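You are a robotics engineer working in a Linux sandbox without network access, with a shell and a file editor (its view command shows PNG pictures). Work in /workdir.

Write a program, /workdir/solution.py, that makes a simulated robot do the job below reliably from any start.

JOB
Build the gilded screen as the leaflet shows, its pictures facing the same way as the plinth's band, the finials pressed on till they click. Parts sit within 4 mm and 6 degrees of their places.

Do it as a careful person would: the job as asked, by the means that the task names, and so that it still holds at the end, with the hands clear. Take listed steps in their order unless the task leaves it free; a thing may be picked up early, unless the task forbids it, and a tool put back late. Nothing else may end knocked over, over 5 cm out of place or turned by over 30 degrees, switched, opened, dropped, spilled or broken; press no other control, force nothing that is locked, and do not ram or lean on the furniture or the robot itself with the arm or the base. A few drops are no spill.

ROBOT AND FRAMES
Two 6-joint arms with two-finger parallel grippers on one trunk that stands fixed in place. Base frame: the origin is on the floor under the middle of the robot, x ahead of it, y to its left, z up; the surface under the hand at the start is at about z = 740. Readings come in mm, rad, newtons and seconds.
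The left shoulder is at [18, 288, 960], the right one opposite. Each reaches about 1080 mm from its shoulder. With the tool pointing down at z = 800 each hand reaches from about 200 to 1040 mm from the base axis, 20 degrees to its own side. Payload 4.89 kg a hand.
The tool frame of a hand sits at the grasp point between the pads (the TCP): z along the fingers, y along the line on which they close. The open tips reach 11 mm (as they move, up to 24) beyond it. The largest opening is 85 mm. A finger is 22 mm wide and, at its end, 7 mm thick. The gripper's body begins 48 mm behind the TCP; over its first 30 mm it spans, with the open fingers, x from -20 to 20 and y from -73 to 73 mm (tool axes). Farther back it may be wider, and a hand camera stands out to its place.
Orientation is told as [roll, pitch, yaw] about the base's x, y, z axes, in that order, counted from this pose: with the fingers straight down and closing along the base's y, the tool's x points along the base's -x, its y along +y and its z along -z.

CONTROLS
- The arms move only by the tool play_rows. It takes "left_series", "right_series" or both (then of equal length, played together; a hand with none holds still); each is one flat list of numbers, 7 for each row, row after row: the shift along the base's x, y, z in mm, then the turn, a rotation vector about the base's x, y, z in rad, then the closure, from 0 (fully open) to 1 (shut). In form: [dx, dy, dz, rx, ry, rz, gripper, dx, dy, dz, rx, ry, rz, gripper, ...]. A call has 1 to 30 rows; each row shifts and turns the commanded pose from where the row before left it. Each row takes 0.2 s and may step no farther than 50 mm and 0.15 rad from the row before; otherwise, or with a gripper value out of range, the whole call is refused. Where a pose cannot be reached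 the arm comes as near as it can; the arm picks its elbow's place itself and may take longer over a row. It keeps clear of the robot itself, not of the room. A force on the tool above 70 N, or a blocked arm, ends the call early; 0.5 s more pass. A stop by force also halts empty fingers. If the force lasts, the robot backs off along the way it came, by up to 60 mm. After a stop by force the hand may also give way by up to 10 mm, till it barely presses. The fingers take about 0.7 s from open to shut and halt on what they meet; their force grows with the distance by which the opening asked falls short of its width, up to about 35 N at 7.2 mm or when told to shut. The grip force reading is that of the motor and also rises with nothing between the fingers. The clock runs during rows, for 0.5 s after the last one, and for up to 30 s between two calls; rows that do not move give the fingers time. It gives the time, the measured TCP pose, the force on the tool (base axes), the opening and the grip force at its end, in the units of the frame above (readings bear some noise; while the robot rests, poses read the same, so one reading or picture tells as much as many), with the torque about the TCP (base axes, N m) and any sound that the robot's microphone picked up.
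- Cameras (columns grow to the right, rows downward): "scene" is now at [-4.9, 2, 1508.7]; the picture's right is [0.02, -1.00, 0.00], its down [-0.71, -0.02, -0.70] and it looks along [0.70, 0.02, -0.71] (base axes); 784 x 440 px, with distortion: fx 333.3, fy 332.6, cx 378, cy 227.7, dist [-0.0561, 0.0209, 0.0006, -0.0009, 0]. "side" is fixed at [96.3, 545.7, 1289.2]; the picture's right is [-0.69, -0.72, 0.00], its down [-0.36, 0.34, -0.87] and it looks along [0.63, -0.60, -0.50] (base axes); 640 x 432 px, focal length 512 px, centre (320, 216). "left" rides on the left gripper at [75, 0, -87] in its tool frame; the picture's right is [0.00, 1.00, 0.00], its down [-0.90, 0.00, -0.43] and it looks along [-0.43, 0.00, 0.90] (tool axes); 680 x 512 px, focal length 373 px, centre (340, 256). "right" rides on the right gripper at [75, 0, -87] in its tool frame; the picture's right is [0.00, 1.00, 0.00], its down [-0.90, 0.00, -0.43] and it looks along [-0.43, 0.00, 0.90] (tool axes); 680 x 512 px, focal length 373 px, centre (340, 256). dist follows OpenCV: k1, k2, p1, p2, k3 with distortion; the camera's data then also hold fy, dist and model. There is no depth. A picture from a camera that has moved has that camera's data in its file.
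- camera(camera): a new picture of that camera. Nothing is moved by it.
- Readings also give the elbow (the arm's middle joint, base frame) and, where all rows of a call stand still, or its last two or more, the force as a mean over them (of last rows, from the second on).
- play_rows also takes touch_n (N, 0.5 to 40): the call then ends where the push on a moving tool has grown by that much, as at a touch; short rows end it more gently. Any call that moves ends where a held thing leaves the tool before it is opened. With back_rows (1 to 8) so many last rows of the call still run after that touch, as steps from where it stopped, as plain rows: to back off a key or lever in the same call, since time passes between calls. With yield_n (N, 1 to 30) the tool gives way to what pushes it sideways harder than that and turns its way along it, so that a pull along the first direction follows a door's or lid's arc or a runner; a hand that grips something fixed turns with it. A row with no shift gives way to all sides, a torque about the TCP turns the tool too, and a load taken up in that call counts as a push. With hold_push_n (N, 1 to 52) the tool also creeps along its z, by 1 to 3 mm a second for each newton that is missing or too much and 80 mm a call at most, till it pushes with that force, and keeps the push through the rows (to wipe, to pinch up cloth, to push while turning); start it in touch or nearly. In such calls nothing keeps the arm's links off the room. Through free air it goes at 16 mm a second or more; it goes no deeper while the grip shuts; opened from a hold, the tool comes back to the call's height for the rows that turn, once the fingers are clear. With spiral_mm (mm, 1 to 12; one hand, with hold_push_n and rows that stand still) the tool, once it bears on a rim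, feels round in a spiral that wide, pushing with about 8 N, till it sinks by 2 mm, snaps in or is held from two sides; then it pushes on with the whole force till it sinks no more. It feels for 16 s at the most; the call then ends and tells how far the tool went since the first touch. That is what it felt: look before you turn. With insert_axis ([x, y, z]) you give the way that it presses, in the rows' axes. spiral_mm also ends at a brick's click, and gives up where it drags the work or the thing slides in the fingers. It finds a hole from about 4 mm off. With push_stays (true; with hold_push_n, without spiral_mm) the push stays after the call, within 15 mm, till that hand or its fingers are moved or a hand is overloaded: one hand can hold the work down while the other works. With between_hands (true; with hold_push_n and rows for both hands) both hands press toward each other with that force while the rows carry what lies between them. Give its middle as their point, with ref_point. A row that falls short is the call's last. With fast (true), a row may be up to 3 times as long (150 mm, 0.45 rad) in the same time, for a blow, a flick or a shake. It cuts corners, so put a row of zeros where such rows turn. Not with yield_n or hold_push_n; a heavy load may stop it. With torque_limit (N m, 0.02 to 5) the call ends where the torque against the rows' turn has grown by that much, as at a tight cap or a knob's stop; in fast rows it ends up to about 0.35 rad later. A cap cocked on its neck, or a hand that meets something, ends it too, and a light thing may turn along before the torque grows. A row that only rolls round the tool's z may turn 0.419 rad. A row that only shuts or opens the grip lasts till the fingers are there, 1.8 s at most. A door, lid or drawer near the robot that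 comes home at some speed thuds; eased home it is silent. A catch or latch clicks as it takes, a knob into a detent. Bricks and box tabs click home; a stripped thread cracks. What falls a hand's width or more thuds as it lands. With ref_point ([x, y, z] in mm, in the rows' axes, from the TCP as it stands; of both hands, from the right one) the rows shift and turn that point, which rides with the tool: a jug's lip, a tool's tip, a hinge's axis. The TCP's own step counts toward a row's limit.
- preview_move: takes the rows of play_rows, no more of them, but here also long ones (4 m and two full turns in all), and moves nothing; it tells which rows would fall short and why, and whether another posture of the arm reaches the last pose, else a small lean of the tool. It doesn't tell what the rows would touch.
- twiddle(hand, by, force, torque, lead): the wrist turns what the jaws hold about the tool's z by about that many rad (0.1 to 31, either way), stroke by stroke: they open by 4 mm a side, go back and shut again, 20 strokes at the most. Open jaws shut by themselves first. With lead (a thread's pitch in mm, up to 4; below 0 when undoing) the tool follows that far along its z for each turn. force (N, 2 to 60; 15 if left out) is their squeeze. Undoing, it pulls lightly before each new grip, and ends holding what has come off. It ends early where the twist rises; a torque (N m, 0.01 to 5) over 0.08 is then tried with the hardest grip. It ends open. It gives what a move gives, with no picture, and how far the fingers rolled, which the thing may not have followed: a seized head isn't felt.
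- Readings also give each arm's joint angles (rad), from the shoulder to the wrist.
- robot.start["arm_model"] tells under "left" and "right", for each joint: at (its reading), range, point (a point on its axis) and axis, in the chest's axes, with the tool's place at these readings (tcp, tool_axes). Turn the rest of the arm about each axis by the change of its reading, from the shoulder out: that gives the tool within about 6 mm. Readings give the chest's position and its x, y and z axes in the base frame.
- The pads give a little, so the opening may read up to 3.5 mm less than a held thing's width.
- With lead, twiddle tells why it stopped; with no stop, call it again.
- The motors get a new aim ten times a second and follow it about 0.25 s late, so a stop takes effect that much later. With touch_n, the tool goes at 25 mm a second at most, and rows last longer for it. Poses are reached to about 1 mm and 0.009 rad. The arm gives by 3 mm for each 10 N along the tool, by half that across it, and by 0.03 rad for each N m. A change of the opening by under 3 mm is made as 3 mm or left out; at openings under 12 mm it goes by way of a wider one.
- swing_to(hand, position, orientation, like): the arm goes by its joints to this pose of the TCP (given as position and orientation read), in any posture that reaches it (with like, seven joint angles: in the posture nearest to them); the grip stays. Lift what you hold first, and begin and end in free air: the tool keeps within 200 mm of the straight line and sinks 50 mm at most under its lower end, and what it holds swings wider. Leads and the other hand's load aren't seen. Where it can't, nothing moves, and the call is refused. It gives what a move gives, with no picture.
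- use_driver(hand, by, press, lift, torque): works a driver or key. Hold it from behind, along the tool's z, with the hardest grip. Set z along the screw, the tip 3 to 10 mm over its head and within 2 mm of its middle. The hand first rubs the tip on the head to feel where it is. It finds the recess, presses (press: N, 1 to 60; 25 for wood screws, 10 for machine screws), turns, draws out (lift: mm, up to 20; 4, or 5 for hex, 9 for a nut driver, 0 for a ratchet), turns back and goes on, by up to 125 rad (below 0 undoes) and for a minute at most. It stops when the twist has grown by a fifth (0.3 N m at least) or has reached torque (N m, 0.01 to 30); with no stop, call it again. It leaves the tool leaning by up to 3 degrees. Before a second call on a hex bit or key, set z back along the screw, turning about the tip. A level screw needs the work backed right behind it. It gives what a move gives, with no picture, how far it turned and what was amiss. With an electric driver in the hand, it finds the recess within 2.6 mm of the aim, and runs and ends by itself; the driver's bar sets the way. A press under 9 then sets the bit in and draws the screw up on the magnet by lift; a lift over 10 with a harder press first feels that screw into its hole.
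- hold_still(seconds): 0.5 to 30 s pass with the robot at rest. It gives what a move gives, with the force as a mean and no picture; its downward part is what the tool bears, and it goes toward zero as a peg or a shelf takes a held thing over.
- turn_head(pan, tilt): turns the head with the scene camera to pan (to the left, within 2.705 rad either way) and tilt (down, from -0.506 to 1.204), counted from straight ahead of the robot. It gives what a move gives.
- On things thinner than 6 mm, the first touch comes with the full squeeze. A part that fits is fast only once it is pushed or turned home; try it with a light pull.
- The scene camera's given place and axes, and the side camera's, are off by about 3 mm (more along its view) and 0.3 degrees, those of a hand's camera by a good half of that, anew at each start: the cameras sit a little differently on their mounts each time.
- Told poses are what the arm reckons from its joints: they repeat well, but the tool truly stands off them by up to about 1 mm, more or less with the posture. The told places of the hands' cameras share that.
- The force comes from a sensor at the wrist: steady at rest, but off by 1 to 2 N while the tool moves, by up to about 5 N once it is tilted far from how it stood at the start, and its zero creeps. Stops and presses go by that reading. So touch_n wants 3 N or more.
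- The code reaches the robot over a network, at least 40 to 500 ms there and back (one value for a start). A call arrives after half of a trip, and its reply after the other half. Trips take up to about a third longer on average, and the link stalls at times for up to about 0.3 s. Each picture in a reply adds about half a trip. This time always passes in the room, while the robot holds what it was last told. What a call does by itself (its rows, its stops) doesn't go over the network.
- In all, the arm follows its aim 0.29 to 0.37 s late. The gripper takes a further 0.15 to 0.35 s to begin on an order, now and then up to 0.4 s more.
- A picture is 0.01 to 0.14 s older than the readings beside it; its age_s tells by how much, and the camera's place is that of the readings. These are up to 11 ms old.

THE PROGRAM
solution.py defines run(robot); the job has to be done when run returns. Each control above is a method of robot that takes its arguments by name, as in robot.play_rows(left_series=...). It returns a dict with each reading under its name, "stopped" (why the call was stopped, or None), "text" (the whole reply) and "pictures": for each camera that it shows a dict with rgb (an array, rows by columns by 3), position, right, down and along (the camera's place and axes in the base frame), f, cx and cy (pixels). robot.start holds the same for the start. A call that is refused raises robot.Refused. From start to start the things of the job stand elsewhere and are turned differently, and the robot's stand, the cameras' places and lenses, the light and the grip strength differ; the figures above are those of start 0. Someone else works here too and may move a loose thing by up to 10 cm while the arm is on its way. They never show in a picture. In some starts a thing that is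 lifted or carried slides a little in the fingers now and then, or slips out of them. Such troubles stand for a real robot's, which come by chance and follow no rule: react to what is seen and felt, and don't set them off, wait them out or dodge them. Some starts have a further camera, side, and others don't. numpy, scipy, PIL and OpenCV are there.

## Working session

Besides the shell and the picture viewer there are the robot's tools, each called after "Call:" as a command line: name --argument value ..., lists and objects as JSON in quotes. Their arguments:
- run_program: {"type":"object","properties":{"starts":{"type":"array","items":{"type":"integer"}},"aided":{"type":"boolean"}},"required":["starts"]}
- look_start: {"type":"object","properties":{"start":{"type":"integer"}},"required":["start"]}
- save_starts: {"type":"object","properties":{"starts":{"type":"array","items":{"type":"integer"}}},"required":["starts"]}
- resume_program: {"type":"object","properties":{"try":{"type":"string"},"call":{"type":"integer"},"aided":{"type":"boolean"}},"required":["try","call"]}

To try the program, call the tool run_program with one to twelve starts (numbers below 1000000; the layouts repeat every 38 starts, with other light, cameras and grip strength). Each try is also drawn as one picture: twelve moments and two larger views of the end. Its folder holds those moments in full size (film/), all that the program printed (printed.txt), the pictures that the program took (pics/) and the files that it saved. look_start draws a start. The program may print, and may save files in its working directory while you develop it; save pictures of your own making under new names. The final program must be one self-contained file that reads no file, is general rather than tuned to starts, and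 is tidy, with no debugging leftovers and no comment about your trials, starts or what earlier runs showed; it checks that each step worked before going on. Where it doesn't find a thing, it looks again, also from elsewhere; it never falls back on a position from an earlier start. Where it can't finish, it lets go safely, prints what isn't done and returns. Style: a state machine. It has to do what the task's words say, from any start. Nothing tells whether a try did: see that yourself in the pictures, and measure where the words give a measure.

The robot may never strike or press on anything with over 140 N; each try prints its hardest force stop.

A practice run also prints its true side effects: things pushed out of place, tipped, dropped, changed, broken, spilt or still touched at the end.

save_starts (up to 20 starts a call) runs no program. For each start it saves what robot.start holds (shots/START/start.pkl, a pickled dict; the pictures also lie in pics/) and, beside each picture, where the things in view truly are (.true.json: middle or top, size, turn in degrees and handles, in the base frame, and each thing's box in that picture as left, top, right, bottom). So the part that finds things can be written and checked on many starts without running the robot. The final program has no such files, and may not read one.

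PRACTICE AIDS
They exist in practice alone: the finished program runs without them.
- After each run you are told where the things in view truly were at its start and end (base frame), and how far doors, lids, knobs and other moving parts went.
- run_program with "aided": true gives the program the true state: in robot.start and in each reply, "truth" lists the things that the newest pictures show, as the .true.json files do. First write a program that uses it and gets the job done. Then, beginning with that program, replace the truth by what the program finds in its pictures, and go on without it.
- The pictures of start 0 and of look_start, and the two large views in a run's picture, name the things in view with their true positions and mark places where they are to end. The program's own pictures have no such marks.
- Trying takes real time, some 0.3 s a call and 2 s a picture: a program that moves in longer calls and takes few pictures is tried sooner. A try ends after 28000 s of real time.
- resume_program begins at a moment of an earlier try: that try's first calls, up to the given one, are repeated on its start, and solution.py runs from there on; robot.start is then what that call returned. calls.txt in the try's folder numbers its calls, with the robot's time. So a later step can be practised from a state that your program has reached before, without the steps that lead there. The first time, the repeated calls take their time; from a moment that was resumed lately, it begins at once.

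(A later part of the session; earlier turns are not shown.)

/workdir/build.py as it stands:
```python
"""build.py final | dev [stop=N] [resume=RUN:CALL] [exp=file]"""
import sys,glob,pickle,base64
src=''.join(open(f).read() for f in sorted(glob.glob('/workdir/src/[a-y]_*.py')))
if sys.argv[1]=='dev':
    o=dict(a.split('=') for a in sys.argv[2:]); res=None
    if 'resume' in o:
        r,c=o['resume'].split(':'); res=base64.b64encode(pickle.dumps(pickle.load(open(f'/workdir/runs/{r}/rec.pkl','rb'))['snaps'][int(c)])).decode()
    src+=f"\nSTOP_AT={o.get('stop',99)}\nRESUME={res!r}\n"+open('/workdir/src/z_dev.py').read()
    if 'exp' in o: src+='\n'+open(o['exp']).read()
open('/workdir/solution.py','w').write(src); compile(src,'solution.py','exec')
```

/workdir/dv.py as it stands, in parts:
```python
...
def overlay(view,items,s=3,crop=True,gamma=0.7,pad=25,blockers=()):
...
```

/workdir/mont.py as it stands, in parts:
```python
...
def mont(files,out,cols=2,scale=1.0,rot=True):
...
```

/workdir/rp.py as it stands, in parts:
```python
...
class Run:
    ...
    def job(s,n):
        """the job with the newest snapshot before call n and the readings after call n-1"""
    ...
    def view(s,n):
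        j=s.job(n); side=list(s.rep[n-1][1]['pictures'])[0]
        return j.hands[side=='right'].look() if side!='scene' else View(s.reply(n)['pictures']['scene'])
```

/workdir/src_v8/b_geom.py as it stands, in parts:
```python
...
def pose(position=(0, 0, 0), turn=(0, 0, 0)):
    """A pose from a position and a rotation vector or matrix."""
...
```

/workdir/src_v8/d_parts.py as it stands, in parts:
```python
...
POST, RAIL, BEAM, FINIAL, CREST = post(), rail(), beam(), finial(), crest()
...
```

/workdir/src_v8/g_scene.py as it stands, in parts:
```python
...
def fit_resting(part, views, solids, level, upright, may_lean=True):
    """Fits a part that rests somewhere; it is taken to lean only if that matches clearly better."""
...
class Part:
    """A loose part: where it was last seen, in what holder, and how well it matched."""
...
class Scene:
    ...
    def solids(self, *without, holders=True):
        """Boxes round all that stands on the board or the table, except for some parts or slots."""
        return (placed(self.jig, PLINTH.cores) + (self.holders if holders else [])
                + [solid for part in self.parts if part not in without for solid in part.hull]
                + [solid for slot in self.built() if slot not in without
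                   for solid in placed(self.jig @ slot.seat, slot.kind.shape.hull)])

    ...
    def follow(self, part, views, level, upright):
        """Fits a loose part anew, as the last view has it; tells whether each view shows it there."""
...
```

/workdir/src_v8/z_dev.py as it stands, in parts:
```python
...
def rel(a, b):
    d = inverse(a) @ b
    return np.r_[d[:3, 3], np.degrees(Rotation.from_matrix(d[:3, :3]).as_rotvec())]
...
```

```bash
cd /workdir && cat src/h_plan.py && cat src/d_arm.py
```

```text
# ------------------------------------------------------------------ choosing grasps

HOVER = 12.0
# Where no grasp has room, the fingers may feel their way in with so much less clearance.
SQUEEZE = 3.0
COST_LIMIT = 12.0


def tight(room):
    """The cost of having only so many mm to spare."""
    return 2 / (1 + room) if room >= 0 else np.inf


def lean_costs(tools):
    """The cost of leaning the tool; one that points upward is ruled out."""
    down = -tools[..., 2, 2]
    return np.where(down > -0.1, 0.6 * np.arccos(np.clip(down, -1, 1)) ** 2, np.inf)


def unlike(options, most):
    """The cheapest of some (cost, leg, ...), no two of them with much the same grasp."""
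    kept = []
    for option in sorted((option for option in options if option[0] < np.inf), key=lambda option: option[0]):
        hand, tool = option[1].hand, option[1].grasp.tool
        rivals = [leg.grasp.tool for _, leg, *_ in kept if leg.hand is hand]
        if len(rivals) < most and all(apart(tool, rival) > 30 or norm((tool - rival)[:3, 3]) > 12 for rival in rivals):
            kept.append(option)
    return kept


class Leg:
    """One hand's share in moving a part: its grasp, and how far it opens to take the part.

    A hand that gets the part from the other one meets it at the part's pose meeting.
    """

    def __init__(self, hand, grasp, opening=None, squeeze=0):
        self.hand, self.grasp, self.opening, self.squeeze = hand, grasp, opening, squeeze
        self.meeting = None


class Plan:
    """How a part gets into a slot.

    legs:  the hands that hold it in turn
    twin:  the turn with which the part goes into its seat; None if it is only laid down elsewhere
    sink:  how far above the seat it is let go
    """

    def __init__(self, cost, part, slot, legs, twin, sink):
        self.cost, self.part, self.slot, self.legs = cost, part, slot, legs
        self.twin, self.sink = twin, sink


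class Planner:
    """Weighs the ways to bring one part into one slot."""

    def __init__(self, hands, scene, part, slot, squeeze=0):
        self.hands, self.scene, self.part, self.slot = hands, scene, part, slot
        self.kind, self.obstacles, self.squeeze = part.kind, scene.obstacles(part), squeeze
        self.neighbours = [(middle, half - squeeze) for middle, half in self.obstacles]
        self.rest, self.seat = scene.settled(part), scene.jig @ slot.seat
        self.tools = np.array([grasp.tool for grasp in self.kind.grasps])
        self.costs = np.array([grasp.cost for grasp in self.kind.grasps])
        self.pick_costs = self.costs + lean_costs(self.rest @ self.tools)

    def seat_costs(self, tools):
        """The cost of each tool's lean at the seat, and of a camera that sees the joint from too high."""
        tools = self.seat @ tools
        sight = tools[..., :3, :3] @ CAMERA + tools[..., :3, 3] - apply(self.scene.jig, self.slot.joint)
        return lean_costs(tools) + 0.8 * np.maximum(unit(sight)[..., 2] - 0.5, 0)

    def take(self, hand, grasp):
        """The cost of picking the part up with a grasp, and the leg that does it."""
        tool, around = self.rest @ grasp.tool, self.neighbours + placed(self.rest, self.kind.shape.hull)
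        room = hand.room(tool, grasp.width, self.neighbours)
        if room >= 0 and hand.room(raised(tool, 40), grasp.width, self.neighbours) >= 0:
            for extra, cost in ((22, 0), (14, 0.4), (9, 1.0), (5, 2.0)):
                opening = min(grasp.width + extra, WIDEST)
                way = hand.least_room([back(tool, far) for far in (0, 12, STANDOFF, CLEAR)], opening, around)
                if way >= 0:
                    cost += hand.stretch(back(tool, STANDOFF)) + hand.wariness(tool)
                    return cost + tight(room) + tight(way), Leg(hand, grasp, opening, self.squeeze)
        return np.inf, None

    def put(self, hand, grasp, twin):
        """The cost of setting the part in with a grasp, and how far it then has to sink by itself."""
        tool, top = self.seat @ twin @ grasp.tool, self.kind.stroke + HOVER
        opening = min(grasp.width + RELEASE, WIDEST)
        if hand.room(raised(tool, top), grasp.width, self.obstacles) < 0:
            return np.inf, None
        for sink in range(0, self.kind.sinks + 1, 2):
            low = raised(tool, sink)
            if hand.room(low, opening, self.obstacles) >= (1 if sink else 0):
                down = [raised(tool, height) for height in np.linspace(sink, top, 5)]
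                away = [back(low, far) for far in (0, 15, STANDOFF, CLEAR)]
                seated = self.obstacles + placed(self.seat, self.kind.shape.hull)
                room = min(hand.least_room(down, grasp.width, self.obstacles), hand.least_room(away, opening, seated))
                return 0.06 * sink + 2 * tight(room) + hand.stretch(raised(tool, top)), sink
        return np.inf, None

    def direct(self, limit):
        """The best plan under a cost limit by which one hand takes the part and sets it in, or None."""
        twins, best = self.kind.twins, None
        costs = self.pick_costs[:, None] + self.seat_costs(np.array(twins) @ self.tools[:, None])
        for index in np.argsort(costs.min(1)):
            if costs[index].min() + 0.6 >= limit:
                break
            for hand in self.hands:
                taking, leg = self.take(hand, self.kind.grasps[index])
                for turn in np.argsort(costs[index]):
                    cost = costs[index, turn] + taking
                    if cost + 0.6 >= limit:
                        break
                    putting, sink = self.put(hand, leg.grasp, twins[turn])
                    if cost + putting < limit:
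                        limit = cost + putting
                        best = Plan(limit, self.part, self.slot, [leg], twins[turn], sink)
        return best

    def from_hand(self, hand):
        """The best plan for the part as a hand now holds it, or None."""
        leg, plans = Leg(hand, Grasp(inverse(hand.grip), hand.opening, 0)), []
        for twin in self.kind.twins:
            cost, sink = self.put(hand, leg.grasp, twin)
            cost += self.seat_costs(twin @ leg.grasp.tool)
            if cost < np.inf:
                plans.append(Plan(cost, self.part, self.slot, [leg], twin, sink))
        return min(plans, key=lambda plan: plan.cost) if plans else self.relay([(0, [leg])])

    def starts(self):
        """Some good ways to pick the part up, as (cost, legs), the best first."""
        options = [(cost + taking, leg)
                   for grasp, cost in zip(self.kind.grasps, self.pick_costs) if cost < 9
                   for hand in self.hands for taking, leg in [self.take(hand, grasp)]]
        return [(cost, [leg]) for cost, leg in unlike(options, 12)]

    def aside(self):
        """A plan that only takes the part out of a tight spot, or None."""
        return next((Plan(cost, self.part, self.slot, legs, None, 0) for cost, legs in self.starts), None)

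    def relay(self, starts):
        """The best plan that goes on from one of some (cost, legs) with one or two hand-overs, or None."""
        if not starts or self.kind is FINIAL:
            return None
        options = [(cost + putting, Leg(hand, grasp), sink)
                   for grasp, cost in zip(self.kind.grasps, self.costs + self.seat_costs(self.tools)) if cost < 4
                   for hand in self.hands for putting, sink in [self.put(hand, grasp, UPRIGHT)]]
        ends = [(cost, leg.hand, Grasp(inverse(twin) @ leg.grasp.tool, leg.grasp.width, 0), twin, sink)
                for cost, leg, sink in unlike(options, 20) for twin in self.kind.twins]
        return self.last_pass(starts, ends) or self.last_pass(self.middle_pass(starts), ends)

    def middle_pass(self, starts):
        """Some good ways to go on from the best starts with a hand-over, as (cost, legs)."""
        grasps = [grasp for grasp in self.kind.grasps if grasp.cost < 2.3]
        options = [(cost + grasp.cost + passing, leg, legs)
                   for cost, legs in starts[:3] for grasp in grasps[::1 + len(grasps) // 400]
                   for passing, leg in [self.pass_on(legs[-1], grasp)]]
        return [(cost, legs + [leg]) for cost, leg, legs in unlike(options, 20)]

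    def last_pass(self, starts, ends):
        """The best plan that joins a start to a grasp that can set the part in, or None."""
        pairs = [(first + last, legs, grasp, twin, sink) for first, legs in starts
                 for last, hand, grasp, twin, sink in ends if hand is not legs[-1].hand]
        best = None
        for cost, legs, grasp, twin, sink in sorted(pairs, key=lambda pair: pair[0]):
            if best and cost + 1 >= best.cost:
                break
            passing, leg = self.pass_on(legs[-1], grasp)
            if cost + passing < (best.cost if best else np.inf):
                best = Plan(cost + passing, self.part, self.slot, legs + [leg], twin, sink)
        return best

    def pass_on(self, giver, grasp):
        """The cost of passing the part to a grasp of the other hand, and the leg of that hand."""
        taker, room = Leg(giver.hand.other, grasp, min(grasp.width + 18, WIDEST)), np.inf
        for mover, opening, holder in ((taker, taker.opening, giver), (giver, giver.grasp.width + RELEASE, taker)):
            holding = gripper_boxes(holder.grasp.tool, holder.grasp.width)
            for far in (0, 15, STANDOFF, CLEAR):
                moving = gripper_boxes(back(mover.grasp.tool, far), opening)
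                room = min(room, gaps(moving, holding).min() - HAND_GAP)
                if room < 0 or gaps(moving, self.kind.shape.hull).min() < 2:
                    return np.inf, None
        for meeting in self.meetings(giver, taker):
            if all(self.meeting_room(meeting, *legs) >= 0 for legs in ((taker, giver), (giver, taker))):
                taker.meeting = meeting
                return 1 + 3 * tight(room), taker
        return np.inf, None

    def meetings(self, *legs):
        """Poses of the part over the board at which each hand comes from its own side, the best first."""
        left, right = (apply(leg.grasp.tool, (20, 0, -200)) for leg in sorted(legs, key=lambda leg: leg.hand.side))
        frame = facing(self.kind.centre, unit(left - right), self.kind.centre - (left + right) / 2)
        x, _, z = self.scene.jig[:3, 3]
        for height, dip, yaw, roll in itertools.product((130, 210, 290), (0.4, 0, 0.9, 1.4), (0, 0.4, -0.4),
                                                        (0, 0.4, -0.4)):
            place = (np.clip(x - 110, 520, 620), 0, z + height)
            turn = spin(Z, yaw) @ spin(Y, -dip) @ spin(X, roll) @ facing(0 * X, Y, -Z)
            yield pose(place) @ turn @ inverse(frame)

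    def meeting_room(self, meeting, mover, holder):
        """How many mm one hand has to spare where it meets the other, and on its way there."""
        tools = [back(meeting @ mover.grasp.tool, far) for far in (0, CLEAR)]
        other = holder.hand.boxes(meeting @ holder.grasp.tool, holder.grasp.width)
        room = mover.hand.least_room(tools, WIDEST, self.obstacles) - 12
        if room < 0:
            return room
        arms = [solid for tool in tools for solid in mover.hand.arm.boxes(tool)]
        return min(room, gaps(arms, other).min() - 20, gaps(placed(meeting, self.kind.shape.hull), self.obstacles).min() - 20)


def best_plan(planners):
    """The plan for the first slot that has one, given each slot's planners; else one that moves a part aside."""
    for rivals in planners:
        plan = None
        for planner in rivals:
            plan = planner.direct(plan.cost if plan else COST_LIMIT) or plan
        for planner in rivals:
            plan = plan or planner.relay(planner.starts)
        if plan:
            return plan
    return next(filter(None, (planner.aside() for rivals in planners for planner in rivals)), None)


def resting_pose(hand, scene):
    """A pose of the tool at which its part lies on a free spot, steadily if that can be."""
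    kind, obstacles = hand.part.kind, scene.obstacles()
    steady = [rest.frame @ twin @ inverse(hand.grip) for rest in kind.rests if not rest.holder for twin in kind.twins]
    turns = sorted(steady, key=lambda tool: tool[2, 2])[:2] + [facing(0 * X, -Z, Y), facing(0 * X, unit(X - Z), Y)]
    for turn, spot, yaw in itertools.product(turns, scene.free_spots()[:20], (0, 1, -1, 2, -2, 3, -3, 4)):
        tool = pose(spot, yaw * np.pi / 4 * Z) @ pose(turn=turn[:3, :3])
        tips = corners(placed(tool, finger_boxes(hand.opening)))
        tool = raised(tool, spot[2] - np.vstack([apply(tool @ hand.grip, kind.shape.points), tips])[:, 2].min())
        above = raised(tool, 20)
        if min(hand.least_room([above, back(above, CLEAR)], WIDEST, obstacles), gaps(hand.load(above), obstacles).min()) > 12:
            return tool
    raise Trouble('there is no free spot')


def pressing_pose(hands, point, depth, obstacles):
    """The hand and pose with which one shut finger's end best presses a point down by depth."""
    options = []
    for hand, lean, yaw in itertools.product(hands, (0, 0.15, 0.3), np.arange(4) * QUARTER):
        along = np.sin(lean) * unit((point - hand.arm.base) * (1, 1, 0)) - np.cos(lean) * Z
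        tool = facing(point, along, heading(yaw)) @ pose((0, -3.75, -finger_tip(0)))
        room = hand.least_room([raised(tool, STANDOFF), tool, raised(tool, -depth)], 0, obstacles)
        options.append((min(room, 10) - 10 * lean - abs(hand.arm.twist(tool)), hand, tool, room))
    _, hand, tool, room = max(options, key=lambda option: option[0])
    if room < -2:
        raise Trouble('no hand can come down on the part')
    return hand, tool


# ------------------------------------------------------------------ the robot's build

WIDEST = 85.0
CAMERA = np.array([75.0, 0.0, -87.0])


def finger_tip(opening):
    """How far the finger tips reach beyond the TCP."""
    return np.sqrt(57.15 ** 2 - (opening / 2 - 6) ** 2) - 33


def finger_boxes(opening):
    """The fingers and their linkage, in the tool's frame."""
    pad, tip, outer = opening / 2, finger_tip(opening), 63 + opening / 8
    boxes = [box((-20, 20), (-outer, outer), (-90, -48))]
    for side in (-1, 1):
        boxes += [box((-11, 11), side * np.array([pad, pad + 7.5]), (tip - 38, tip)),
                  box((-8, 8), side * np.array([pad + 7, pad + 14]), (tip - 38, tip - 6)),
                  box((-17, 17), side * np.array([pad, pad + 32]), (tip - 55, tip - 36)),
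                  box((-20, 20), side * np.array([pad, (pad + 36 + outer) / 2]), (-60, tip - 54))]
    return boxes


HAND_BOXES = [box((-38, 38), (-38, 38), (-200, -97)), box((-56, 30), (-17, 17), (-128, -84)),
              box((30, 104), (-19, 19), (-135, -81))]


def gripper_boxes(tool, opening):
    return placed(tool, finger_boxes(opening) + HAND_BOXES)


def pad_marks(opening):
    """The lines on the finger pads by which a hand's camera is calibrated."""
    pad, tip = opening / 2 + 0.4, finger_tip(opening)
    marks = []
    for side in (-1, 1):
        marks += [line((x, side * (pad + y), tip - 35.5), (x, side * (pad + y), tip - 5), 1.5)
                  for x, y in ((-10.9, 0), (11, 1.3), (11, 6.6))]
        marks += [line((-6, side * pad, tip), (6, side * pad, tip), 1.5),
                  line((-9, side * pad, tip - 37.5), (9, side * pad, tip - 37.5), 2),
                  line((11, side * (pad + 1.8), tip - 37.5), (11, side * (pad + 6.1), tip - 37.5), 0.7)]
    return Shape(marks=marks)


def link(start, end, across, radius):
    """A box round one link of an arm."""
    frame = facing((start + end) / 2, unit(end - start), across)
    return frame, np.array([radius, radius, norm(end - start) / 2 + radius])


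class Arm:
    """Where the links of one arm stand for a pose of its tool, with the elbow up."""

    UPPER, FORE, WRIST, HAND, OFFSET = 425.0, 392.0, 100.0, 242.0, 134.0
    BEND = 4.74

    def __init__(self, base):
        self.base = base
        self.offset = -np.sign(base[1]) * self.OFFSET

    def wrist(self, position, along):
        """The wrist's centre, the axis of the elbow, and the tool's x when it is not twisted."""
        centre = position - self.HAND * along
        x, y, _ = centre - self.base
        across = heading(np.arctan2(y, x) - np.arcsin(self.offset / max(np.hypot(x, y), 150)) + QUARTER)
        return centre, across, unit(cross(across, along))

    def twist(self, tool):
        _, _, zero = self.wrist(tool[:3, 3], tool[:3, 2])
        return np.arctan2(-zero @ tool[:3, 1], zero @ tool[:3, 0])

    def forearm(self, centre, across, zero):
        """The two ends of the forearm: at the elbow and at the wrist."""
        end = centre + self.WRIST * zero - self.offset * across
        reach, ahead = norm(end - self.base), unit(end - self.base)
        foot = min((self.UPPER ** 2 - self.FORE ** 2 + reach ** 2) / (2 * reach), self.UPPER)
        return self.base + foot * ahead + np.sqrt(self.UPPER ** 2 - foot ** 2) * cross(ahead, across), end

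    def spare(self, tool):
        """About how many mm the pose lies inside what the arm reaches in this posture."""
        centre, across, zero = self.wrist(tool[:3, 3], tool[:3, 2])
        elbow, end = self.forearm(centre, across, zero)
        reach, ahead = norm(end - self.base), cross(across, Z)
        bend = (QUARTER + np.arctan2(elbow[2] - end[2], (end - elbow) @ ahead)
                + np.arctan2(-zero[2], -zero @ ahead))
        return min(self.UPPER + self.FORE - 6 - reach, reach - 260, centre[0] - 240, 500 * (self.BEND - bend),
                   300 * (2.98 - abs(self.twist(tool))), 600 * (0.85 - abs(across @ tool[:3, 2])),
                   300 * (0.3 - tool[2, 2]))

    def boxes(self, tool):
        centre, across, zero = self.wrist(tool[:3, 3], tool[:3, 2])
        elbow, end = self.forearm(centre, across, zero)
        knuckle, aside = centre + self.WRIST * zero, self.offset * across
        return [link(centre, centre + 30 * tool[:3, 2], zero, 44), link(centre, knuckle, across, 44),
                link(knuckle, end, zero, 44), link(elbow, end, across, 48),
                link(self.base + aside, elbow + aside, across, 62)]

    def path(self, start, goal, step, turn=0.13):
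        """Poses on a straight line, turning the way that keeps the wrist within its range."""
        swing = unit(np.cross(start[:3, 2], goal[:3, 2])) * angle_between(start[:3, 2], goal[:3, 2])
        first, last = self.twist(start), self.twist(goal)
        count = 1 + int(norm(goal[:3, 3] - start[:3, 3]) / step)
        while True:
            poses = [start]
            for share in np.arange(1, count + 1) / count:
                position = start[:3, 3] + share * (goal[:3, 3] - start[:3, 3])
                along = pose(turn=share * swing)[:3, :3] @ start[:3, 2]
                zero = self.wrist(position, along)[2]
                poses.append(facing(position, along, cross(along, zero))
                             @ spin(Z, first + share * (last - first)))
            most = max(norm(turn_between(a, b)) for a, b in zip(poses, poses[1:]))
            if most <= turn or count > 150:
                return poses[1:]
            count = int(count * most / turn) + 1
```

```bash
cd /workdir && python build.py dev resume=023_start168:460 stop=14
```

```text
(no output)
```

Call:
resume_program --try "023_start168" --call 460

```text
start 168: the program ran to its end; ended at 1563 s after 221 calls; force stops 0; side effects: none; picture: runs/024_start168/film.png
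truly, at the start (base frame, mm): grooved post middle [794.0, 265.0, 848.0], turned -90.0 degrees; grooved post middle [794.0, 210.0, 848.0], turned -90.0 degrees; grooved post middle [794.0, 155.0, 848.0], turned -90.0 degrees; grooved post middle [794.0, 100.0, 848.0], turned -90.0 degrees; short green panel middle [754.0, -440.0, 776.0], turned -90.0 degrees; gilded rail middle [892.0, 237.0, 748.0], turned -170.0 degrees; short green panel middle [699.0, -340.0, 776.0], turned -90.0 degrees; gilded rail middle [634.0, 334.0, 748.0], turned 171.0 degrees; short green panel middle [699.0, -440.0, 776.0], turned -90.0 degrees; gilded rail middle [685.0, 165.0, 760.0], turned 69.0 degrees; lily panel middle [809.0, -440.0, 792.0], turned -90.0 degrees; olive panel middle [754.0, -340.0, 792.0], turned -90.0 degrees; star panel middle [809.0, -340.0, 792.0], turned -90.0 degrees; top beam middle [587.0, -95.0, 761.0], turned -90.0 degrees; sun crest middle [639.0, -440.0, 789.0], turned -90.0 degrees; acorn finial middle [585.0, 228.0, 763.0], turned -115.0 degrees
truly, at the end (base frame, mm): grooved post middle [714.0, -218.0, 852.0], turned -90.0 degrees; grooved post middle [714.0, -136.0, 852.0], turned -90.0 degrees; grooved post middle [714.0, -54.0, 852.0], turned -90.0 degrees; grooved post middle [714.0, 28.0, 852.0], turned -90.0 degrees; short green panel middle [714.0, -178.0, 802.0], turned -90.0 degrees; gilded rail middle [714.0, -94.0, 830.0], turned 90.0 degrees; short green panel middle [715.0, -96.0, 802.0], turned -89.0 degrees; gilded rail middle [714.0, -13.0, 830.0], turned -90.0 degrees; short green panel middle [714.0, -13.0, 802.0], turned -90.0 degrees; gilded rail middle [714.0, -178.0, 830.0], turned -90.0 degrees; lily panel middle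 [713.0, -13.0, 874.0], turned -90.0 degrees; olive panel middle [714.0, -96.0, 874.0], turned -89.0 degrees; star panel middle [715.0, -178.0, 874.0], turned -90.0 degrees; top beam middle [715.0, -94.0, 921.0], turned 90.0 degrees; sun crest middle [639.0, -440.0, 789.0], turned -90.0 degrees; acorn finial middle [590.0, 225.0, 762.0], turned -38.0 degrees
built 14 calls 221 t 1562 real 761 cpu 46 MB 187 PRO:beam PRO:beam PRO:beam
```

```bash
cd /workdir && grep -n "" runs/024_start168/log.txt | sed -n 1,110p | cut -c1-190
```

```text
1:CHOOSE call 0 t 0 real 0
2:  plan beam 0.0 cost 2.04 sink 0 from [-128.0 0.9 -20.8] [('left', 28, 50, [0.0, 0.0, 29.1], [0.0, 0.0, -1.0])]
3:APPROACH call 0 t 0 real 1
4:   #1 r 16 rows [-275.0 -393.0 115.0]  -> [440.6 -590.8 1100.6] F [0.6 -0.7 -0.4] w 16.8  
5:   #2 l 29 rows [-154.0 -71.0 -71.0]  -> [484.3 -172.9 874.7] F [-1.5 1.3 0.9] w 85.3  
6:   #3 camera {'camera': 'left'}
7:  paint 1.0
8:  follow beam True q 0.9 [0.0 -1.1 -0.8 0.0 -0.1 -0.0]
9:   #4 l 2 rows [0.0 0.0 0.0]  -> [484.4 -172.9 874.8] F [-1.5 1.0 0.8] w 50.4  
10:   #5 l 9 rows [102.0 80.0 -59.0]  -> [587.1 -93.4 815.7] F [-0.5 -0.9 1.3] w 50.4  
11:   #6 camera {'camera': 'left'}
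12:  paint 0.85
13:  paint 0.81
14:  follow beam True q 0.46 [-6.4 2.3 -0.4 -0.0 0.1 -0.0]
15:GRASP call 6 t 1132.9 real 24
16:   #7 l 2 rows [6.0 -2.0 0.0]  -> [592.5 -95.5 815.4] F [-0.4 -0.2 1.4] w 50.4  
17:   #8 l 13 rows [0.0 0.0 -35.0] {'touch_n': 5} -> [592.5 -95.4 780.5] F [-0.3 -0.3 1.5] w 50.4  
18:   #9 l 2 rows [0.0 0.0 0.0]  -> [592.5 -95.4 780.7] F [-0.1 0.1 1.6] w 27.9  
19:   #10 l 7 rows [0.0 0.0 40.0]  -> [592.6 -95.3 820.6] F [0.1 -0.1 -0.2] w 27.9  
20:CARRY call 10 t 1142.9 real 38
21:   #11 l 5 rows [0.0 0.0 150.0]  -> [592.2 -95.4 970.9] F [-0.1 -0.3 0.1] w 27.9  
22:   #12 l 26 rows [49.0 0.0 41.0]  -> [642.7 -95.6 1011.0] F [0.0 0.4 0.3] w 27.9  
23:   #13 l 2 rows [27.0 1.0 -27.0]  -> [669.6 -94.5 983.4] F [-0.1 -0.4 0.2] w 27.9  
24:   #14 r 2 rows [0.0 0.0 0.0]  -> [440.7 -590.7 1100.6] F [0.0 -1.0 -0.9] w 84.8  
25:   #15 r 18 rows [114.0 501.0 -67.0]  -> [553.9 -89.2 1034.1] F [-2.8 0.2 2.0] w 84.8  
26:ALIGN call 15 t 1159.6 real 61
27:   #16 camera {'camera': 'left'}
28:   #17 camera {'camera': 'right'}
29:  measure 2 q 0.51 off [-45.1 2.3 43.0 -0.1 0.2 0.2] moved [1.7 3.0 0.6 -0.1 0.1 0.3] anchor [0.1 0.0] jig [716.2 -93.5 782.4 0.2] 2s
30:   #18 l 13 rows [45.0 -2.0 -9.0] {'touch_n': 8} -> [715.3 -96.7 974.4] F [-0.7 0.0 0.3] w 27.9  
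31:   #19 l 2 rows [-1.0 0.0 0.0] {'touch_n': 8} -> [714.0 -96.8 973.7] F [-0.3 -0.1 0.4] w 27.9  
32:   #20 camera {'camera': 'left'}
33:   #21 camera {'camera': 'right'}
34:  lock False [0.0 0.0 0.0]
35:  measure 2 q 0.46 off [-0.4 -0.8 33.9 -0.1 0.0 0.1] moved [0.3 -0.6 0.9 -0.1 0.4 -0.1] anchor [-0.0 0.0] jig [716.6 -93.5 782.4 0.2] 2s
36:   #22 l 2 rows [0.0 1.0 0.0] {'touch_n': 8} -> [714.0 -95.7 974.8] F [0.1 -0.4 0.4] w 27.9  
37:PROBE call 22 t 1170.3 real 82
38:   #23 l 12 rows [0.0 0.0 -10.0] {'touch_n': 5} -> [714.1 -95.8 970.9] F [0.1 -0.6 2.2] w 27.9 stopped in row 8 (left hand): touch 
39:   #24 l 4 rows [0.0 0.0 4.0]  -> [714.2 -96.2 974.8] F [0.1 -0.2 0.1] w 27.9  
40:   #25 l 3 rows [-1.0 0.0 0.0]  -> [713.3 -96.1 974.6] F [0.0 -0.2 0.4] w 27.9  
41:   #26 l 12 rows [0.0 0.0 -10.0] {'touch_n': 5} -> [713.2 -96.0 970.7] F [0.2 -0.3 1.7] w 27.9 stopped in row 10 (left hand): touch 
42:   #27 l 4 rows [0.0 0.0 4.0]  -> [713.4 -96.3 974.8] F [-0.3 -0.6 -0.4] w 27.9  
43:   #28 l 4 rows [2.0 1.0 0.0]  -> [715.0 -95.3 974.2] F [-0.1 -0.7 0.0] w 27.9  
44:   #29 l 12 rows [0.0 0.0 -10.0] {'touch_n': 5} -> [715.0 -95.3 970.9] F [-0.1 -0.5 1.3] w 27.9 stopped in row 8 (left hand): touch 
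45:   #30 l 4 rows [0.0 0.0 4.0]  -> [715.3 -94.8 974.2] F [0.6 -0.4 0.2] w 27.9  
46:   #31 l 5 rows [-3.0 -1.0 1.0]  -> [712.1 -95.8 975.8] F [0.2 -0.6 -0.3] w 27.9  
47:   #32 l 12 rows [0.0 0.0 -10.0] {'touch_n': 5} -> [711.9 -96.0 970.8] F [0.1 -0.2 1.3] w 27.9 stopped in row 9 (left hand): touch 
48:   #33 l 4 rows [0.0 0.0 4.0]  -> [712.0 -96.0 974.4] F [0.0 -0.1 -0.2] w 27.9  
49:   #34 l 6 rows [4.0 0.0 0.0]  -> [716.1 -95.9 974.4] F [-0.2 0.0 0.1] w 27.9  
50:   #35 l 12 rows [0.0 0.0 -10.0] {'touch_n': 5} -> [716.3 -96.2 970.9] F [-0.4 -0.2 1.1] w 27.9 stopped in row 9 (left hand): touch 
51:   #36 l 4 rows [0.0 0.0 4.0]  -> [716.2 -96.1 974.9] F [-0.3 -0.2 -0.2] w 27.9  
52:   #37 l 4 rows [-2.0 -1.0 0.0]  -> [714.3 -96.3 974.6] F [0.3 0.0 0.1] w 27.9  
53:   #38 l 12 rows [0.0 0.0 -10.0] {'touch_n': 5} -> [714.1 -96.2 970.6] F [0.0 -0.2 1.7] w 27.9 stopped in row 9 (left hand): touch 
54:   #39 l 4 rows [0.0 0.0 4.0]  -> [714.1 -96.3 974.3] F [0.1 -0.3 0.2] w 27.9  
55:   #40 l 4 rows [0.0 2.0 0.0]  -> [714.1 -95.1 974.7] F [-0.1 -0.4 -0.2] w 27.9  
56:   #41 l 12 rows [0.0 0.0 -10.0] {'touch_n': 5} -> [714.1 -95.0 970.8] F [-0.3 0.1 1.1] w 27.9 stopped in row 9 (left hand): touch 
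57:   #42 l 4 rows [0.0 0.0 4.0]  -> [714.2 -95.0 974.7] F [-0.1 -0.2 -0.2] w 27.9  
58:   #43 l 4 rows [-1.0 -2.0 0.0]  -> [713.3 -96.3 974.9] F [0.2 0.0 -0.2] w 27.9  
59:   #44 l 12 rows [0.0 0.0 -10.0] {'touch_n': 5} -> [713.2 -96.1 970.8] F [0.3 -0.2 1.9] w 27.9 stopped in row 9 (left hand): touch 
60:   #45 l 4 rows [0.0 0.0 4.0]  -> [713.2 -96.5 974.5] F [0.3 -0.3 -0.1] w 27.9  
61:   #46 l 4 rows [0.0 2.0 0.0]  -> [713.2 -94.5 974.8] F [0.0 -0.4 0.0] w 27.9  
62:   #47 l 12 rows [0.0 0.0 -10.0] {'touch_n': 5} -> [713.1 -94.7 970.7] F [-0.1 -0.7 1.3] w 27.9 stopped in row 9 (left hand): touch 
63:   #48 l 4 rows [0.0 0.0 4.0]  -> [713.4 -94.8 974.4] F [0.2 -0.1 -0.1] w 27.9  
64:   #49 l 4 rows [2.0 -2.0 0.0]  -> [715.3 -96.6 974.7] F [0.1 0.1 0.1] w 27.9  
65:   #50 l 12 rows [0.0 0.0 -10.0] {'touch_n': 5} -> [715.4 -96.8 970.9] F [-0.1 -0.3 1.0] w 27.9 stopped in row 9 (left hand): touch 
66:   #51 l 4 rows [0.0 0.0 4.0]  -> [715.3 -96.8 974.2] F [0.0 -0.5 0.1] w 27.9  
67:   #52 l 4 rows [0.0 2.0 1.0]  -> [715.8 -94.5 976.1] F [0.1 -0.8 0.1] w 27.9  
68:   #53 l 12 rows [0.0 0.0 -10.0] {'touch_n': 5} -> [715.0 -94.6 970.8] F [0.5 -0.6 1.9] w 27.9 stopped in row 10 (left hand): touch 
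69:   #54 l 4 rows [0.0 0.0 4.0]  -> [715.4 -95.0 974.8] F [0.1 -0.2 0.0] w 27.9  
70:   #55 l 5 rows [-3.0 -2.0 0.0]  -> [712.3 -96.7 975.0] F [0.3 -0.5 0.3] w 27.9  
71:   #56 l 12 rows [0.0 0.0 -10.0] {'touch_n': 5} -> [712.4 -96.7 970.8] F [0.6 -0.1 2.0] w 27.9 stopped in row 9 (left hand): touch 
72:   #57 l 4 rows [0.0 0.0 4.0]  -> [712.2 -96.9 975.1] F [0.1 -0.3 0.1] w 27.9  
73:   #58 l 4 rows [0.0 2.0 0.0]  -> [712.2 -94.2 975.0] F [-0.3 -0.2 -0.1] w 27.9  
74:   #59 l 12 rows [0.0 0.0 -10.0] {'touch_n': 5} -> [712.5 -94.8 970.8] F [0.2 -0.3 1.7] w 27.9 stopped in row 9 (left hand): touch 
75:   #60 l 4 rows [0.0 0.0 4.0]  -> [712.3 -94.8 974.1] F [-0.3 -0.4 0.3] w 27.9  
76:   #61 l 6 rows [4.0 -2.0 1.0]  -> [716.1 -96.1 975.4] F [0.2 -0.2 0.0] w 27.9  
77:   #62 l 12 rows [0.0 0.0 -10.0] {'touch_n': 5} -> [716.4 -96.6 970.8] F [-0.2 -0.1 1.8] w 27.9 stopped in row 10 (left hand): touch 
78:   #63 l 4 rows [0.0 0.0 4.0]  -> [716.3 -96.7 974.4] F [-0.1 -0.1 0.1] w 27.9  
79:   #64 l 4 rows [0.0 2.0 0.0]  -> [716.6 -94.8 974.8] F [-0.1 -0.4 0.3] w 27.9  
80:   #65 l 12 rows [0.0 0.0 -10.0] {'touch_n': 5} -> [715.8 -94.4 970.9] F [0.0 -0.3 1.9] w 27.9 stopped in row 9 (left hand): touch 
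81:   #66 l 4 rows [0.0 0.0 4.0]  -> [716.2 -94.4 974.7] F [0.1 -0.1 0.1] w 27.9  
82:  TROUBLE the beam did not go in
83:  PRINT While trying to feel for the mouth of the slot: the beam did not go in.
84:RECOVER call 66 t 1253.5 real 235
85:   #67 l 3 rows [0.0 0.0 7.0]  -> [715.8 -94.6 981.6] F [-0.2 -0.4 -0.1] w 27.9  
86:REPLAN call 67 t 1254.9 real 237
87:  plan beam 0.0 cost 1.81 sink 0 from [-123.7 -1.5 -22.0] [('left', 27.9, None, [-2.2, -2.5, 27.6], [0.01, 0.0, -1.0])]
88:CARRY call 67 t 1254.9 real 237
89:   #68 l 3 rows [-46.0 -2.0 0.0]  -> [670.1 -96.8 981.3] F [0.5 -0.6 0.1] w 27.9  
90:   #69 r 2 rows [3.0 1.0 0.0]  -> [557.1 -88.4 1034.1] F [-2.7 0.1 1.2] w 84.8  
91:ALIGN call 69 t 1257.9 real 241
92:   #70 camera {'camera': 'left'}
93:   #71 camera {'camera': 'right'}
94:  measure 2 q 0.52 off [-43.9 -0.0 40.6 -0.3 -0.3 0.1] moved [0.0 0.5 -0.9 0.2 -0.4 -0.0] anchor [0.0 0.0] jig [716.3 -93.7 782.4 0.2] 2s
95:   #72 l 13 rows [44.0 0.0 -7.0] {'touch_n': 8} -> [714.0 -96.5 974.7] F [-0.5 -0.7 0.2] w 27.9  
96:   #73 l 2 rows [0.0 0.0 0.0] {'touch_n': 8} -> [714.0 -96.4 974.4] F [-0.3 -0.2 0.3] w 27.9  
97:   #74 camera {'camera': 'left'}
98:   #75 camera {'camera': 'right'}
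99:  lock False [0.0 0.0 0.0]
100:  measure 2 q 0.47 off [-0.2 -0.3 34.3 -0.5 0.0 0.0] moved [0.0 -0.3 0.6 -0.0 0.4 -0.0] anchor [-0.1 -0.0] jig [716.5 -93.8 782.4 0.2] 2s
101:   #76 l 2 rows [0.0 0.0 0.0] {'touch_n': 8} -> [714.0 -96.4 974.2] F [-0.3 -0.3 0.3] w 27.9  
102:PROBE call 76 t 1268.5 real 262
103:   #77 l 12 rows [0.0 0.0 -10.0] {'touch_n': 5} -> [714.3 -96.8 970.9] F [-0.2 -0.3 2.3] w 27.9 stopped in row 9 (left hand): touch 
104:   #78 l 3 rows [0.0 0.0 3.0]  -> [714.5 -96.1 973.8] F [-0.1 -0.4 0.1] w 27.9  
105:   #79 l 4 rows [-2.0 0.0 0.0]  -> [712.3 -96.6 973.7] F [0.3 -0.6 0.2] w 27.9  
106:   #80 l 12 rows [0.0 0.0 -10.0] {'touch_n': 5} -> [712.3 -96.5 970.9] F [-0.5 -0.5 1.9] w 27.9 stopped in row 8 (left hand): touch 
107:   #81 l 3 rows [0.0 0.0 3.0]  -> [712.4 -96.8 974.1] F [0.0 -0.6 0.0] w 27.9  
108:   #82 l 5 rows [3.0 0.0 0.0]  -> [715.6 -96.8 974.0] F [-0.2 -0.4 -0.1] w 27.9  
109:   #83 l 12 rows [0.0 0.0 -10.0] {'touch_n': 5} -> [715.7 -96.2 970.7] F [-0.1 -0.5 1.3] w 27.9 stopped in row 8 (left hand): touch 
110:   #84 l 4 rows [0.0 0.0 4.0]  -> [715.7 -96.3 974.5] F [-0.2 -0.2 0.3] w 27.9  
```

```bash
cd /workdir && cat rp.py t71.py; ls runs/024_start168/pics | head -20
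```

```text
"""offline access to a recorded run"""
from dv import *
STOP_AT=99; RESUME=None
exec(compile(open('/workdir/src/z_dev.py').read(),'z_dev.py','exec'))
class Run:
    def __init__(s,name):
        s.dir=glob.glob(f'/workdir/runs/{name}*')[0] if not os.path.isdir(f'/workdir/runs/{name}') else f'/workdir/runs/{name}'
        s.R=pickle.load(open(s.dir+'/rec.pkl','rb')); s.rep=s.R['replies']
        files=[f for f in sorted(glob.glob(s.dir+'/pics/*.png'),key=lambda f:int(os.path.basename(f).split('_')[0])) if not os.path.basename(f).startswith('000_')]
        cams=[i+1 for i,(n,r) in enumerate(s.rep) if n=='camera']; s.files=dict(zip(cams,files[-len(cams):]))
    def reply(s,n):
        name,r=s.rep[n-1]; r=copy.deepcopy(r)
        if name=='camera':
            for p in r['pictures'].values(): p['rgb']=cv2.imread(s.files[n])[:,:,::-1].copy()
        return r
    def job(s,n):
        """the job with the newest snapshot before call n and the readings after call n-1"""
        class Rob:
            start=dict(s.R['start']); Refused=ZeroDivisionError
            def __getattr__(r,name):
                def call(**k):
                    r.n+=1; assert s.rep[r.n-1][0]==name,(r.n,name,s.rep[r.n-1][0]); return s.reply(r.n)
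                return call
        rob=Rob(); rob.n=n-1; j=Job(rob); ks=[k for k in s.R['snaps'] if k<n]
        if ks: restore(j,s.R['snaps'][max(ks)])
        for name,r in s.rep[:n-1]:
            if name!='refused': j.link.readings.update(r)
        return j
    def view(s,n):
        j=s.job(n); side=list(s.rep[n-1][1]['pictures'])[0]
        return j.hands[side=='right'].look() if side!='scene' else View(s.reply(n)['pictures']['scene'])
"""t71.py RUN call... : the pictures of some calls side by side"""
from rp import *
r=Run(sys.argv[1]); ims=[cv2.imread(r.files[int(n)]) for n in sys.argv[2:]]
ims=[(np.power(i/255.,0.7)*255).astype(np.uint8) for i in ims]
mont(ims,'v/o.png',2 if len(ims)<5 else 3,1 if len(ims)<5 else .7,False)
514_left.json
514_left.png
517_left.json
517_left.png
520_left.json
520_left.png
530_left.json
530_left.png
531_right.json
531_right.png
534_left.json
534_left.png
535_right.json
535_right.png
586_left.json
586_left.png
587_right.json
587_right.png
590_left.json
590_left.png
```

```bash
cd /workdir && export OMP_NUM_THREADS=1 && python t71.py 024_start168 3 6 16 17 && cat dv.py mont.py t76.py
```

```text
"""dev helpers: load the sources, draw overlays"""
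import pickle,glob,json,os,sys,time
for f in sorted(glob.glob('/workdir/src/[a-y]_*.py')): exec(compile(open(f).read(),f,'exec'))
from mont import mont
_vi=View.__init__
def _v(s,p,*a,**k): _vi(s,p,*a,**k); s.rgb=p['rgb']
View.__init__=_v
def pic(path):
    if path.endswith('.pkl'):
        r=pickle.load(open(path,'rb')); return r['pictures'][list(r['pictures'])[0]]
    p=json.load(open(path[:-4]+'.json')); p['rgb']=cv2.imread(path)[:,:,::-1].copy(); return p
def overlay(view,items,s=3,crop=True,gamma=0.7,pad=25,blockers=()):
    im=(np.power(view.rgb[:,:,::-1]/255.,gamma)*255).astype(np.uint8)
    im=cv2.resize(im,None,fx=s,fy=s,interpolation=cv2.INTER_CUBIC); allp=[]
    for sh,fr in items:
        pts,n=view.outline(sh,fr,blockers); px=view.project(apply(fr,pts)); allp.append(px)
        for u in px: cv2.circle(im,(int((u[0]*s-.5)*16),int((u[1]*s-.5)*16)),14,(255,255,0),-1,cv2.LINE_AA,4)
    allp=np.vstack(allp)
    if crop and len(allp):
        a=np.maximum(allp.min(0)-pad,0)*s; b=(allp.max(0)+pad)*s
        im=im[int(a[1]):int(b[1]),int(a[0]):int(b[0])]
    return im
import dev
def rp(v): return dict(position=v.eye,right=v.camera[:3,0],down=v.camera[:3,1],along=v.camera[:3,2],f=v.focal[0],cx=340,cy=256,rgb=v.rgb)
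def toolpose(r,side): return pose(r[side+'_position'],Rotation.from_euler('xyz',r[side+'_orientation']).as_matrix()@np.diag([-1.,1,-1]))
def rct(v,F,o,u,w,ru,rv,s,gamma=0.6,grid=10): return dev.rect(rp(v),apply(F,o),F[:3,:3]@u,F[:3,:3]@w,ru,rv,s,gamma,grid)
import sys,cv2,numpy as np
def mont(files,out,cols=2,scale=1.0,rot=True):
    ims=[]
    for f in files:
        im=cv2.imread(f) if isinstance(f,str) else f
        if rot: im=im[::-1,::-1].copy()
        im=cv2.resize(im,None,fx=scale,fy=scale,interpolation=cv2.INTER_CUBIC if scale>1 else cv2.INTER_AREA)
        if isinstance(f,str): cv2.putText(im,f.split('/')[-1][:-4],(5,18),0,0.6,(0,255,255),2)
        ims.append(im)
    h=max(i.shape[0] for i in ims); w=max(i.shape[1] for i in ims)
    ims=[cv2.copyMakeBorder(i,0,h-i.shape[0],0,w-i.shape[1],cv2.BORDER_CONSTANT) for i in ims]
    while len(ims)%cols: ims.append(ims[0]*0)
    cv2.imwrite(out,np.vstack([np.hstack(ims[j:j+cols]) for j in range(0,len(ims),cols)]))
if __name__=='__main__':
    mont(sys.argv[5:],sys.argv[1],int(sys.argv[2]),float(sys.argv[3]),int(sys.argv[4]))
"""t76.py RUN call... : holders drawn on pictures"""
from rp import *
r=Run(sys.argv[1]); ims=[]
for n in map(int,sys.argv[2:]):
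    j=r.job(n); v=r.view(n); im=cv2.resize(cv2.imread(r.files[n]),None,fx=2,fy=2,interpolation=cv2.INTER_CUBIC)
    for b in j.scene.holders:
        c=corners([b]); 
        if (apply(inverse(v.camera),c)[:,2]<20).any(): continue
        p=v.project(c)*2
        for a in range(8):
            for k in range(a):
                if np.sum(np.abs(apply(inverse(b[0]),c[a])-apply(inverse(b[0]),c[k]))>1)==1: cv2.line(im,tuple(map(int,p[a])),tuple(map(int,p[k])),(255,0,255),1)
    ims.append(im)
cv2.imwrite('v/o.png',np.hstack(ims)[:, :1600] if len(ims)==1 else cv2.resize(np.hstack(ims),None,fx=.6,fy=.6,interpolation=cv2.INTER_AREA))
```

View /workdir/v/o.png

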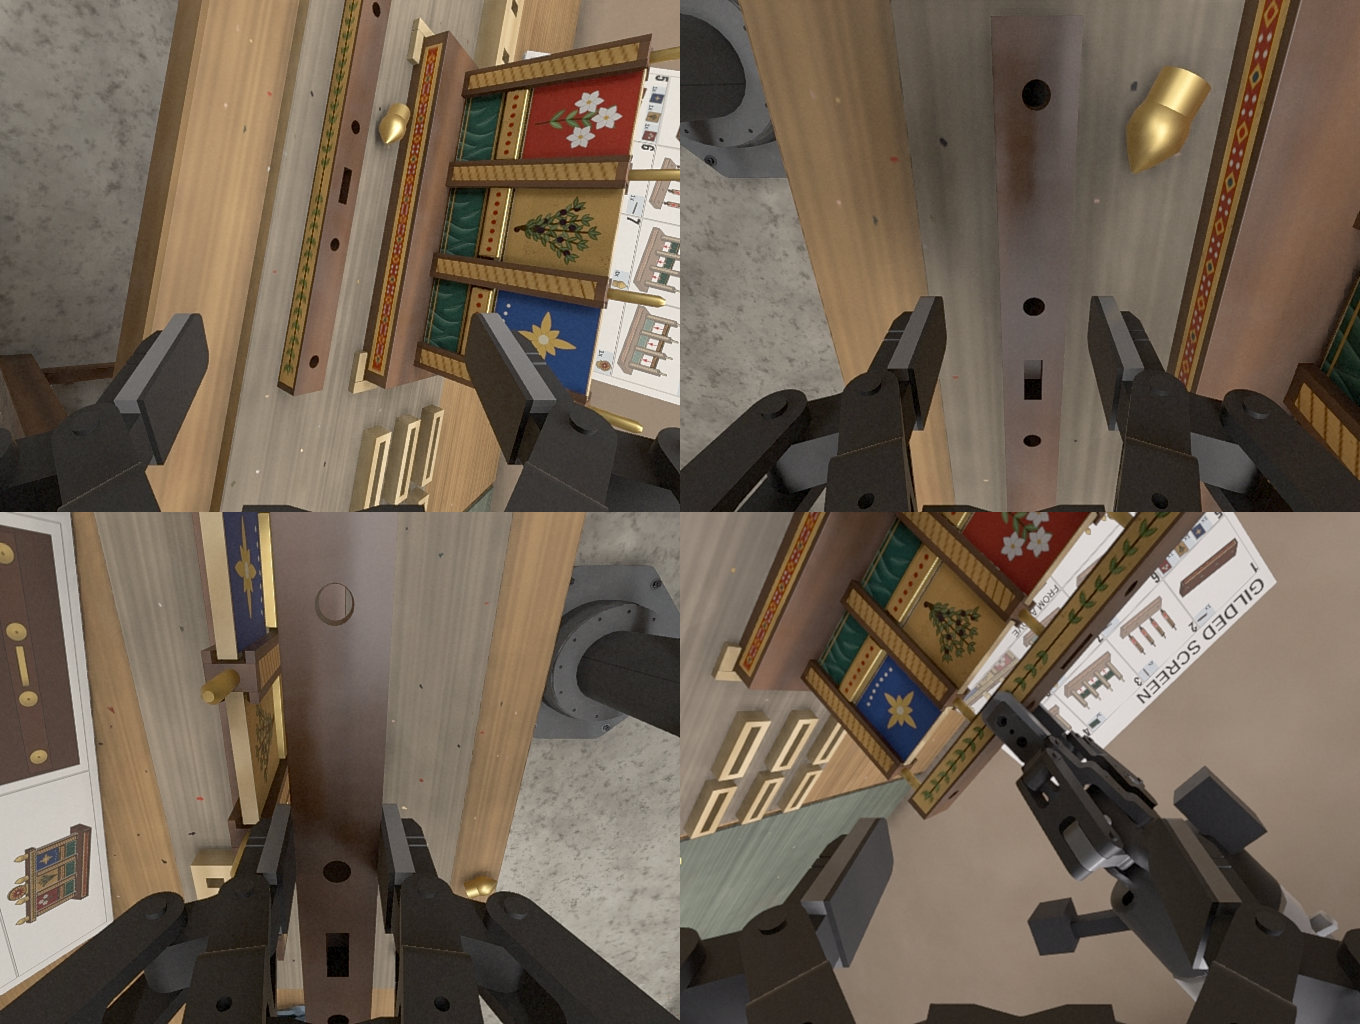

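```bash
cd /workdir && export OMP_NUM_THREADS=1 && cat > t78.py <<'EOF'
from rp import *
r=Run('024_start168')
j=r.job(3); sc=j.scene; part=[p for p in sc.parts if p.kind is BEAM][0]
v3,v6=r.view(3),r.view(6)
p0=part.pose.copy()
print(sc.follow(part,[v3],3,1.2),part.quality,rel(p0,part.pose)); p1=part.pose.copy()
print(sc.follow(part,[v3,v6],1.2,1.2),part.quality,rel(p1,part.pose)); p2=part.pose.copy()
f,q=fit_resting(Part(BEAM,p1),[v6],sc.solids(part),12,2); print(q,rel(p1,f))
ims=[overlay(v3,[(BEAM.shape,p1)],2,False),overlay(v6,[(BEAM.shape,p2)],2,False),overlay(v6,[(BEAM.shape,f)],2,False)]
mont(ims,'v/o.png',3,.5,False)
EOF
python t78.py
```

```text
True 0.9043270564830198 [ 0.03658625 -1.14648377 -0.76848926  0.01381996 -0.06749791 -0.04606445]
True 0.45860687901473185 [-6.44431628e+00  2.34849744e+00 -4.35465992e-01 -3.84916428e-03
  5.05105031e-02 -3.60438532e-02]
0.47860922720670934 [-6.34986918e+00  1.30503868e+00  6.87998803e-01 -3.83454011e-03
  5.70462004e-03 -4.42474298e-02]
```

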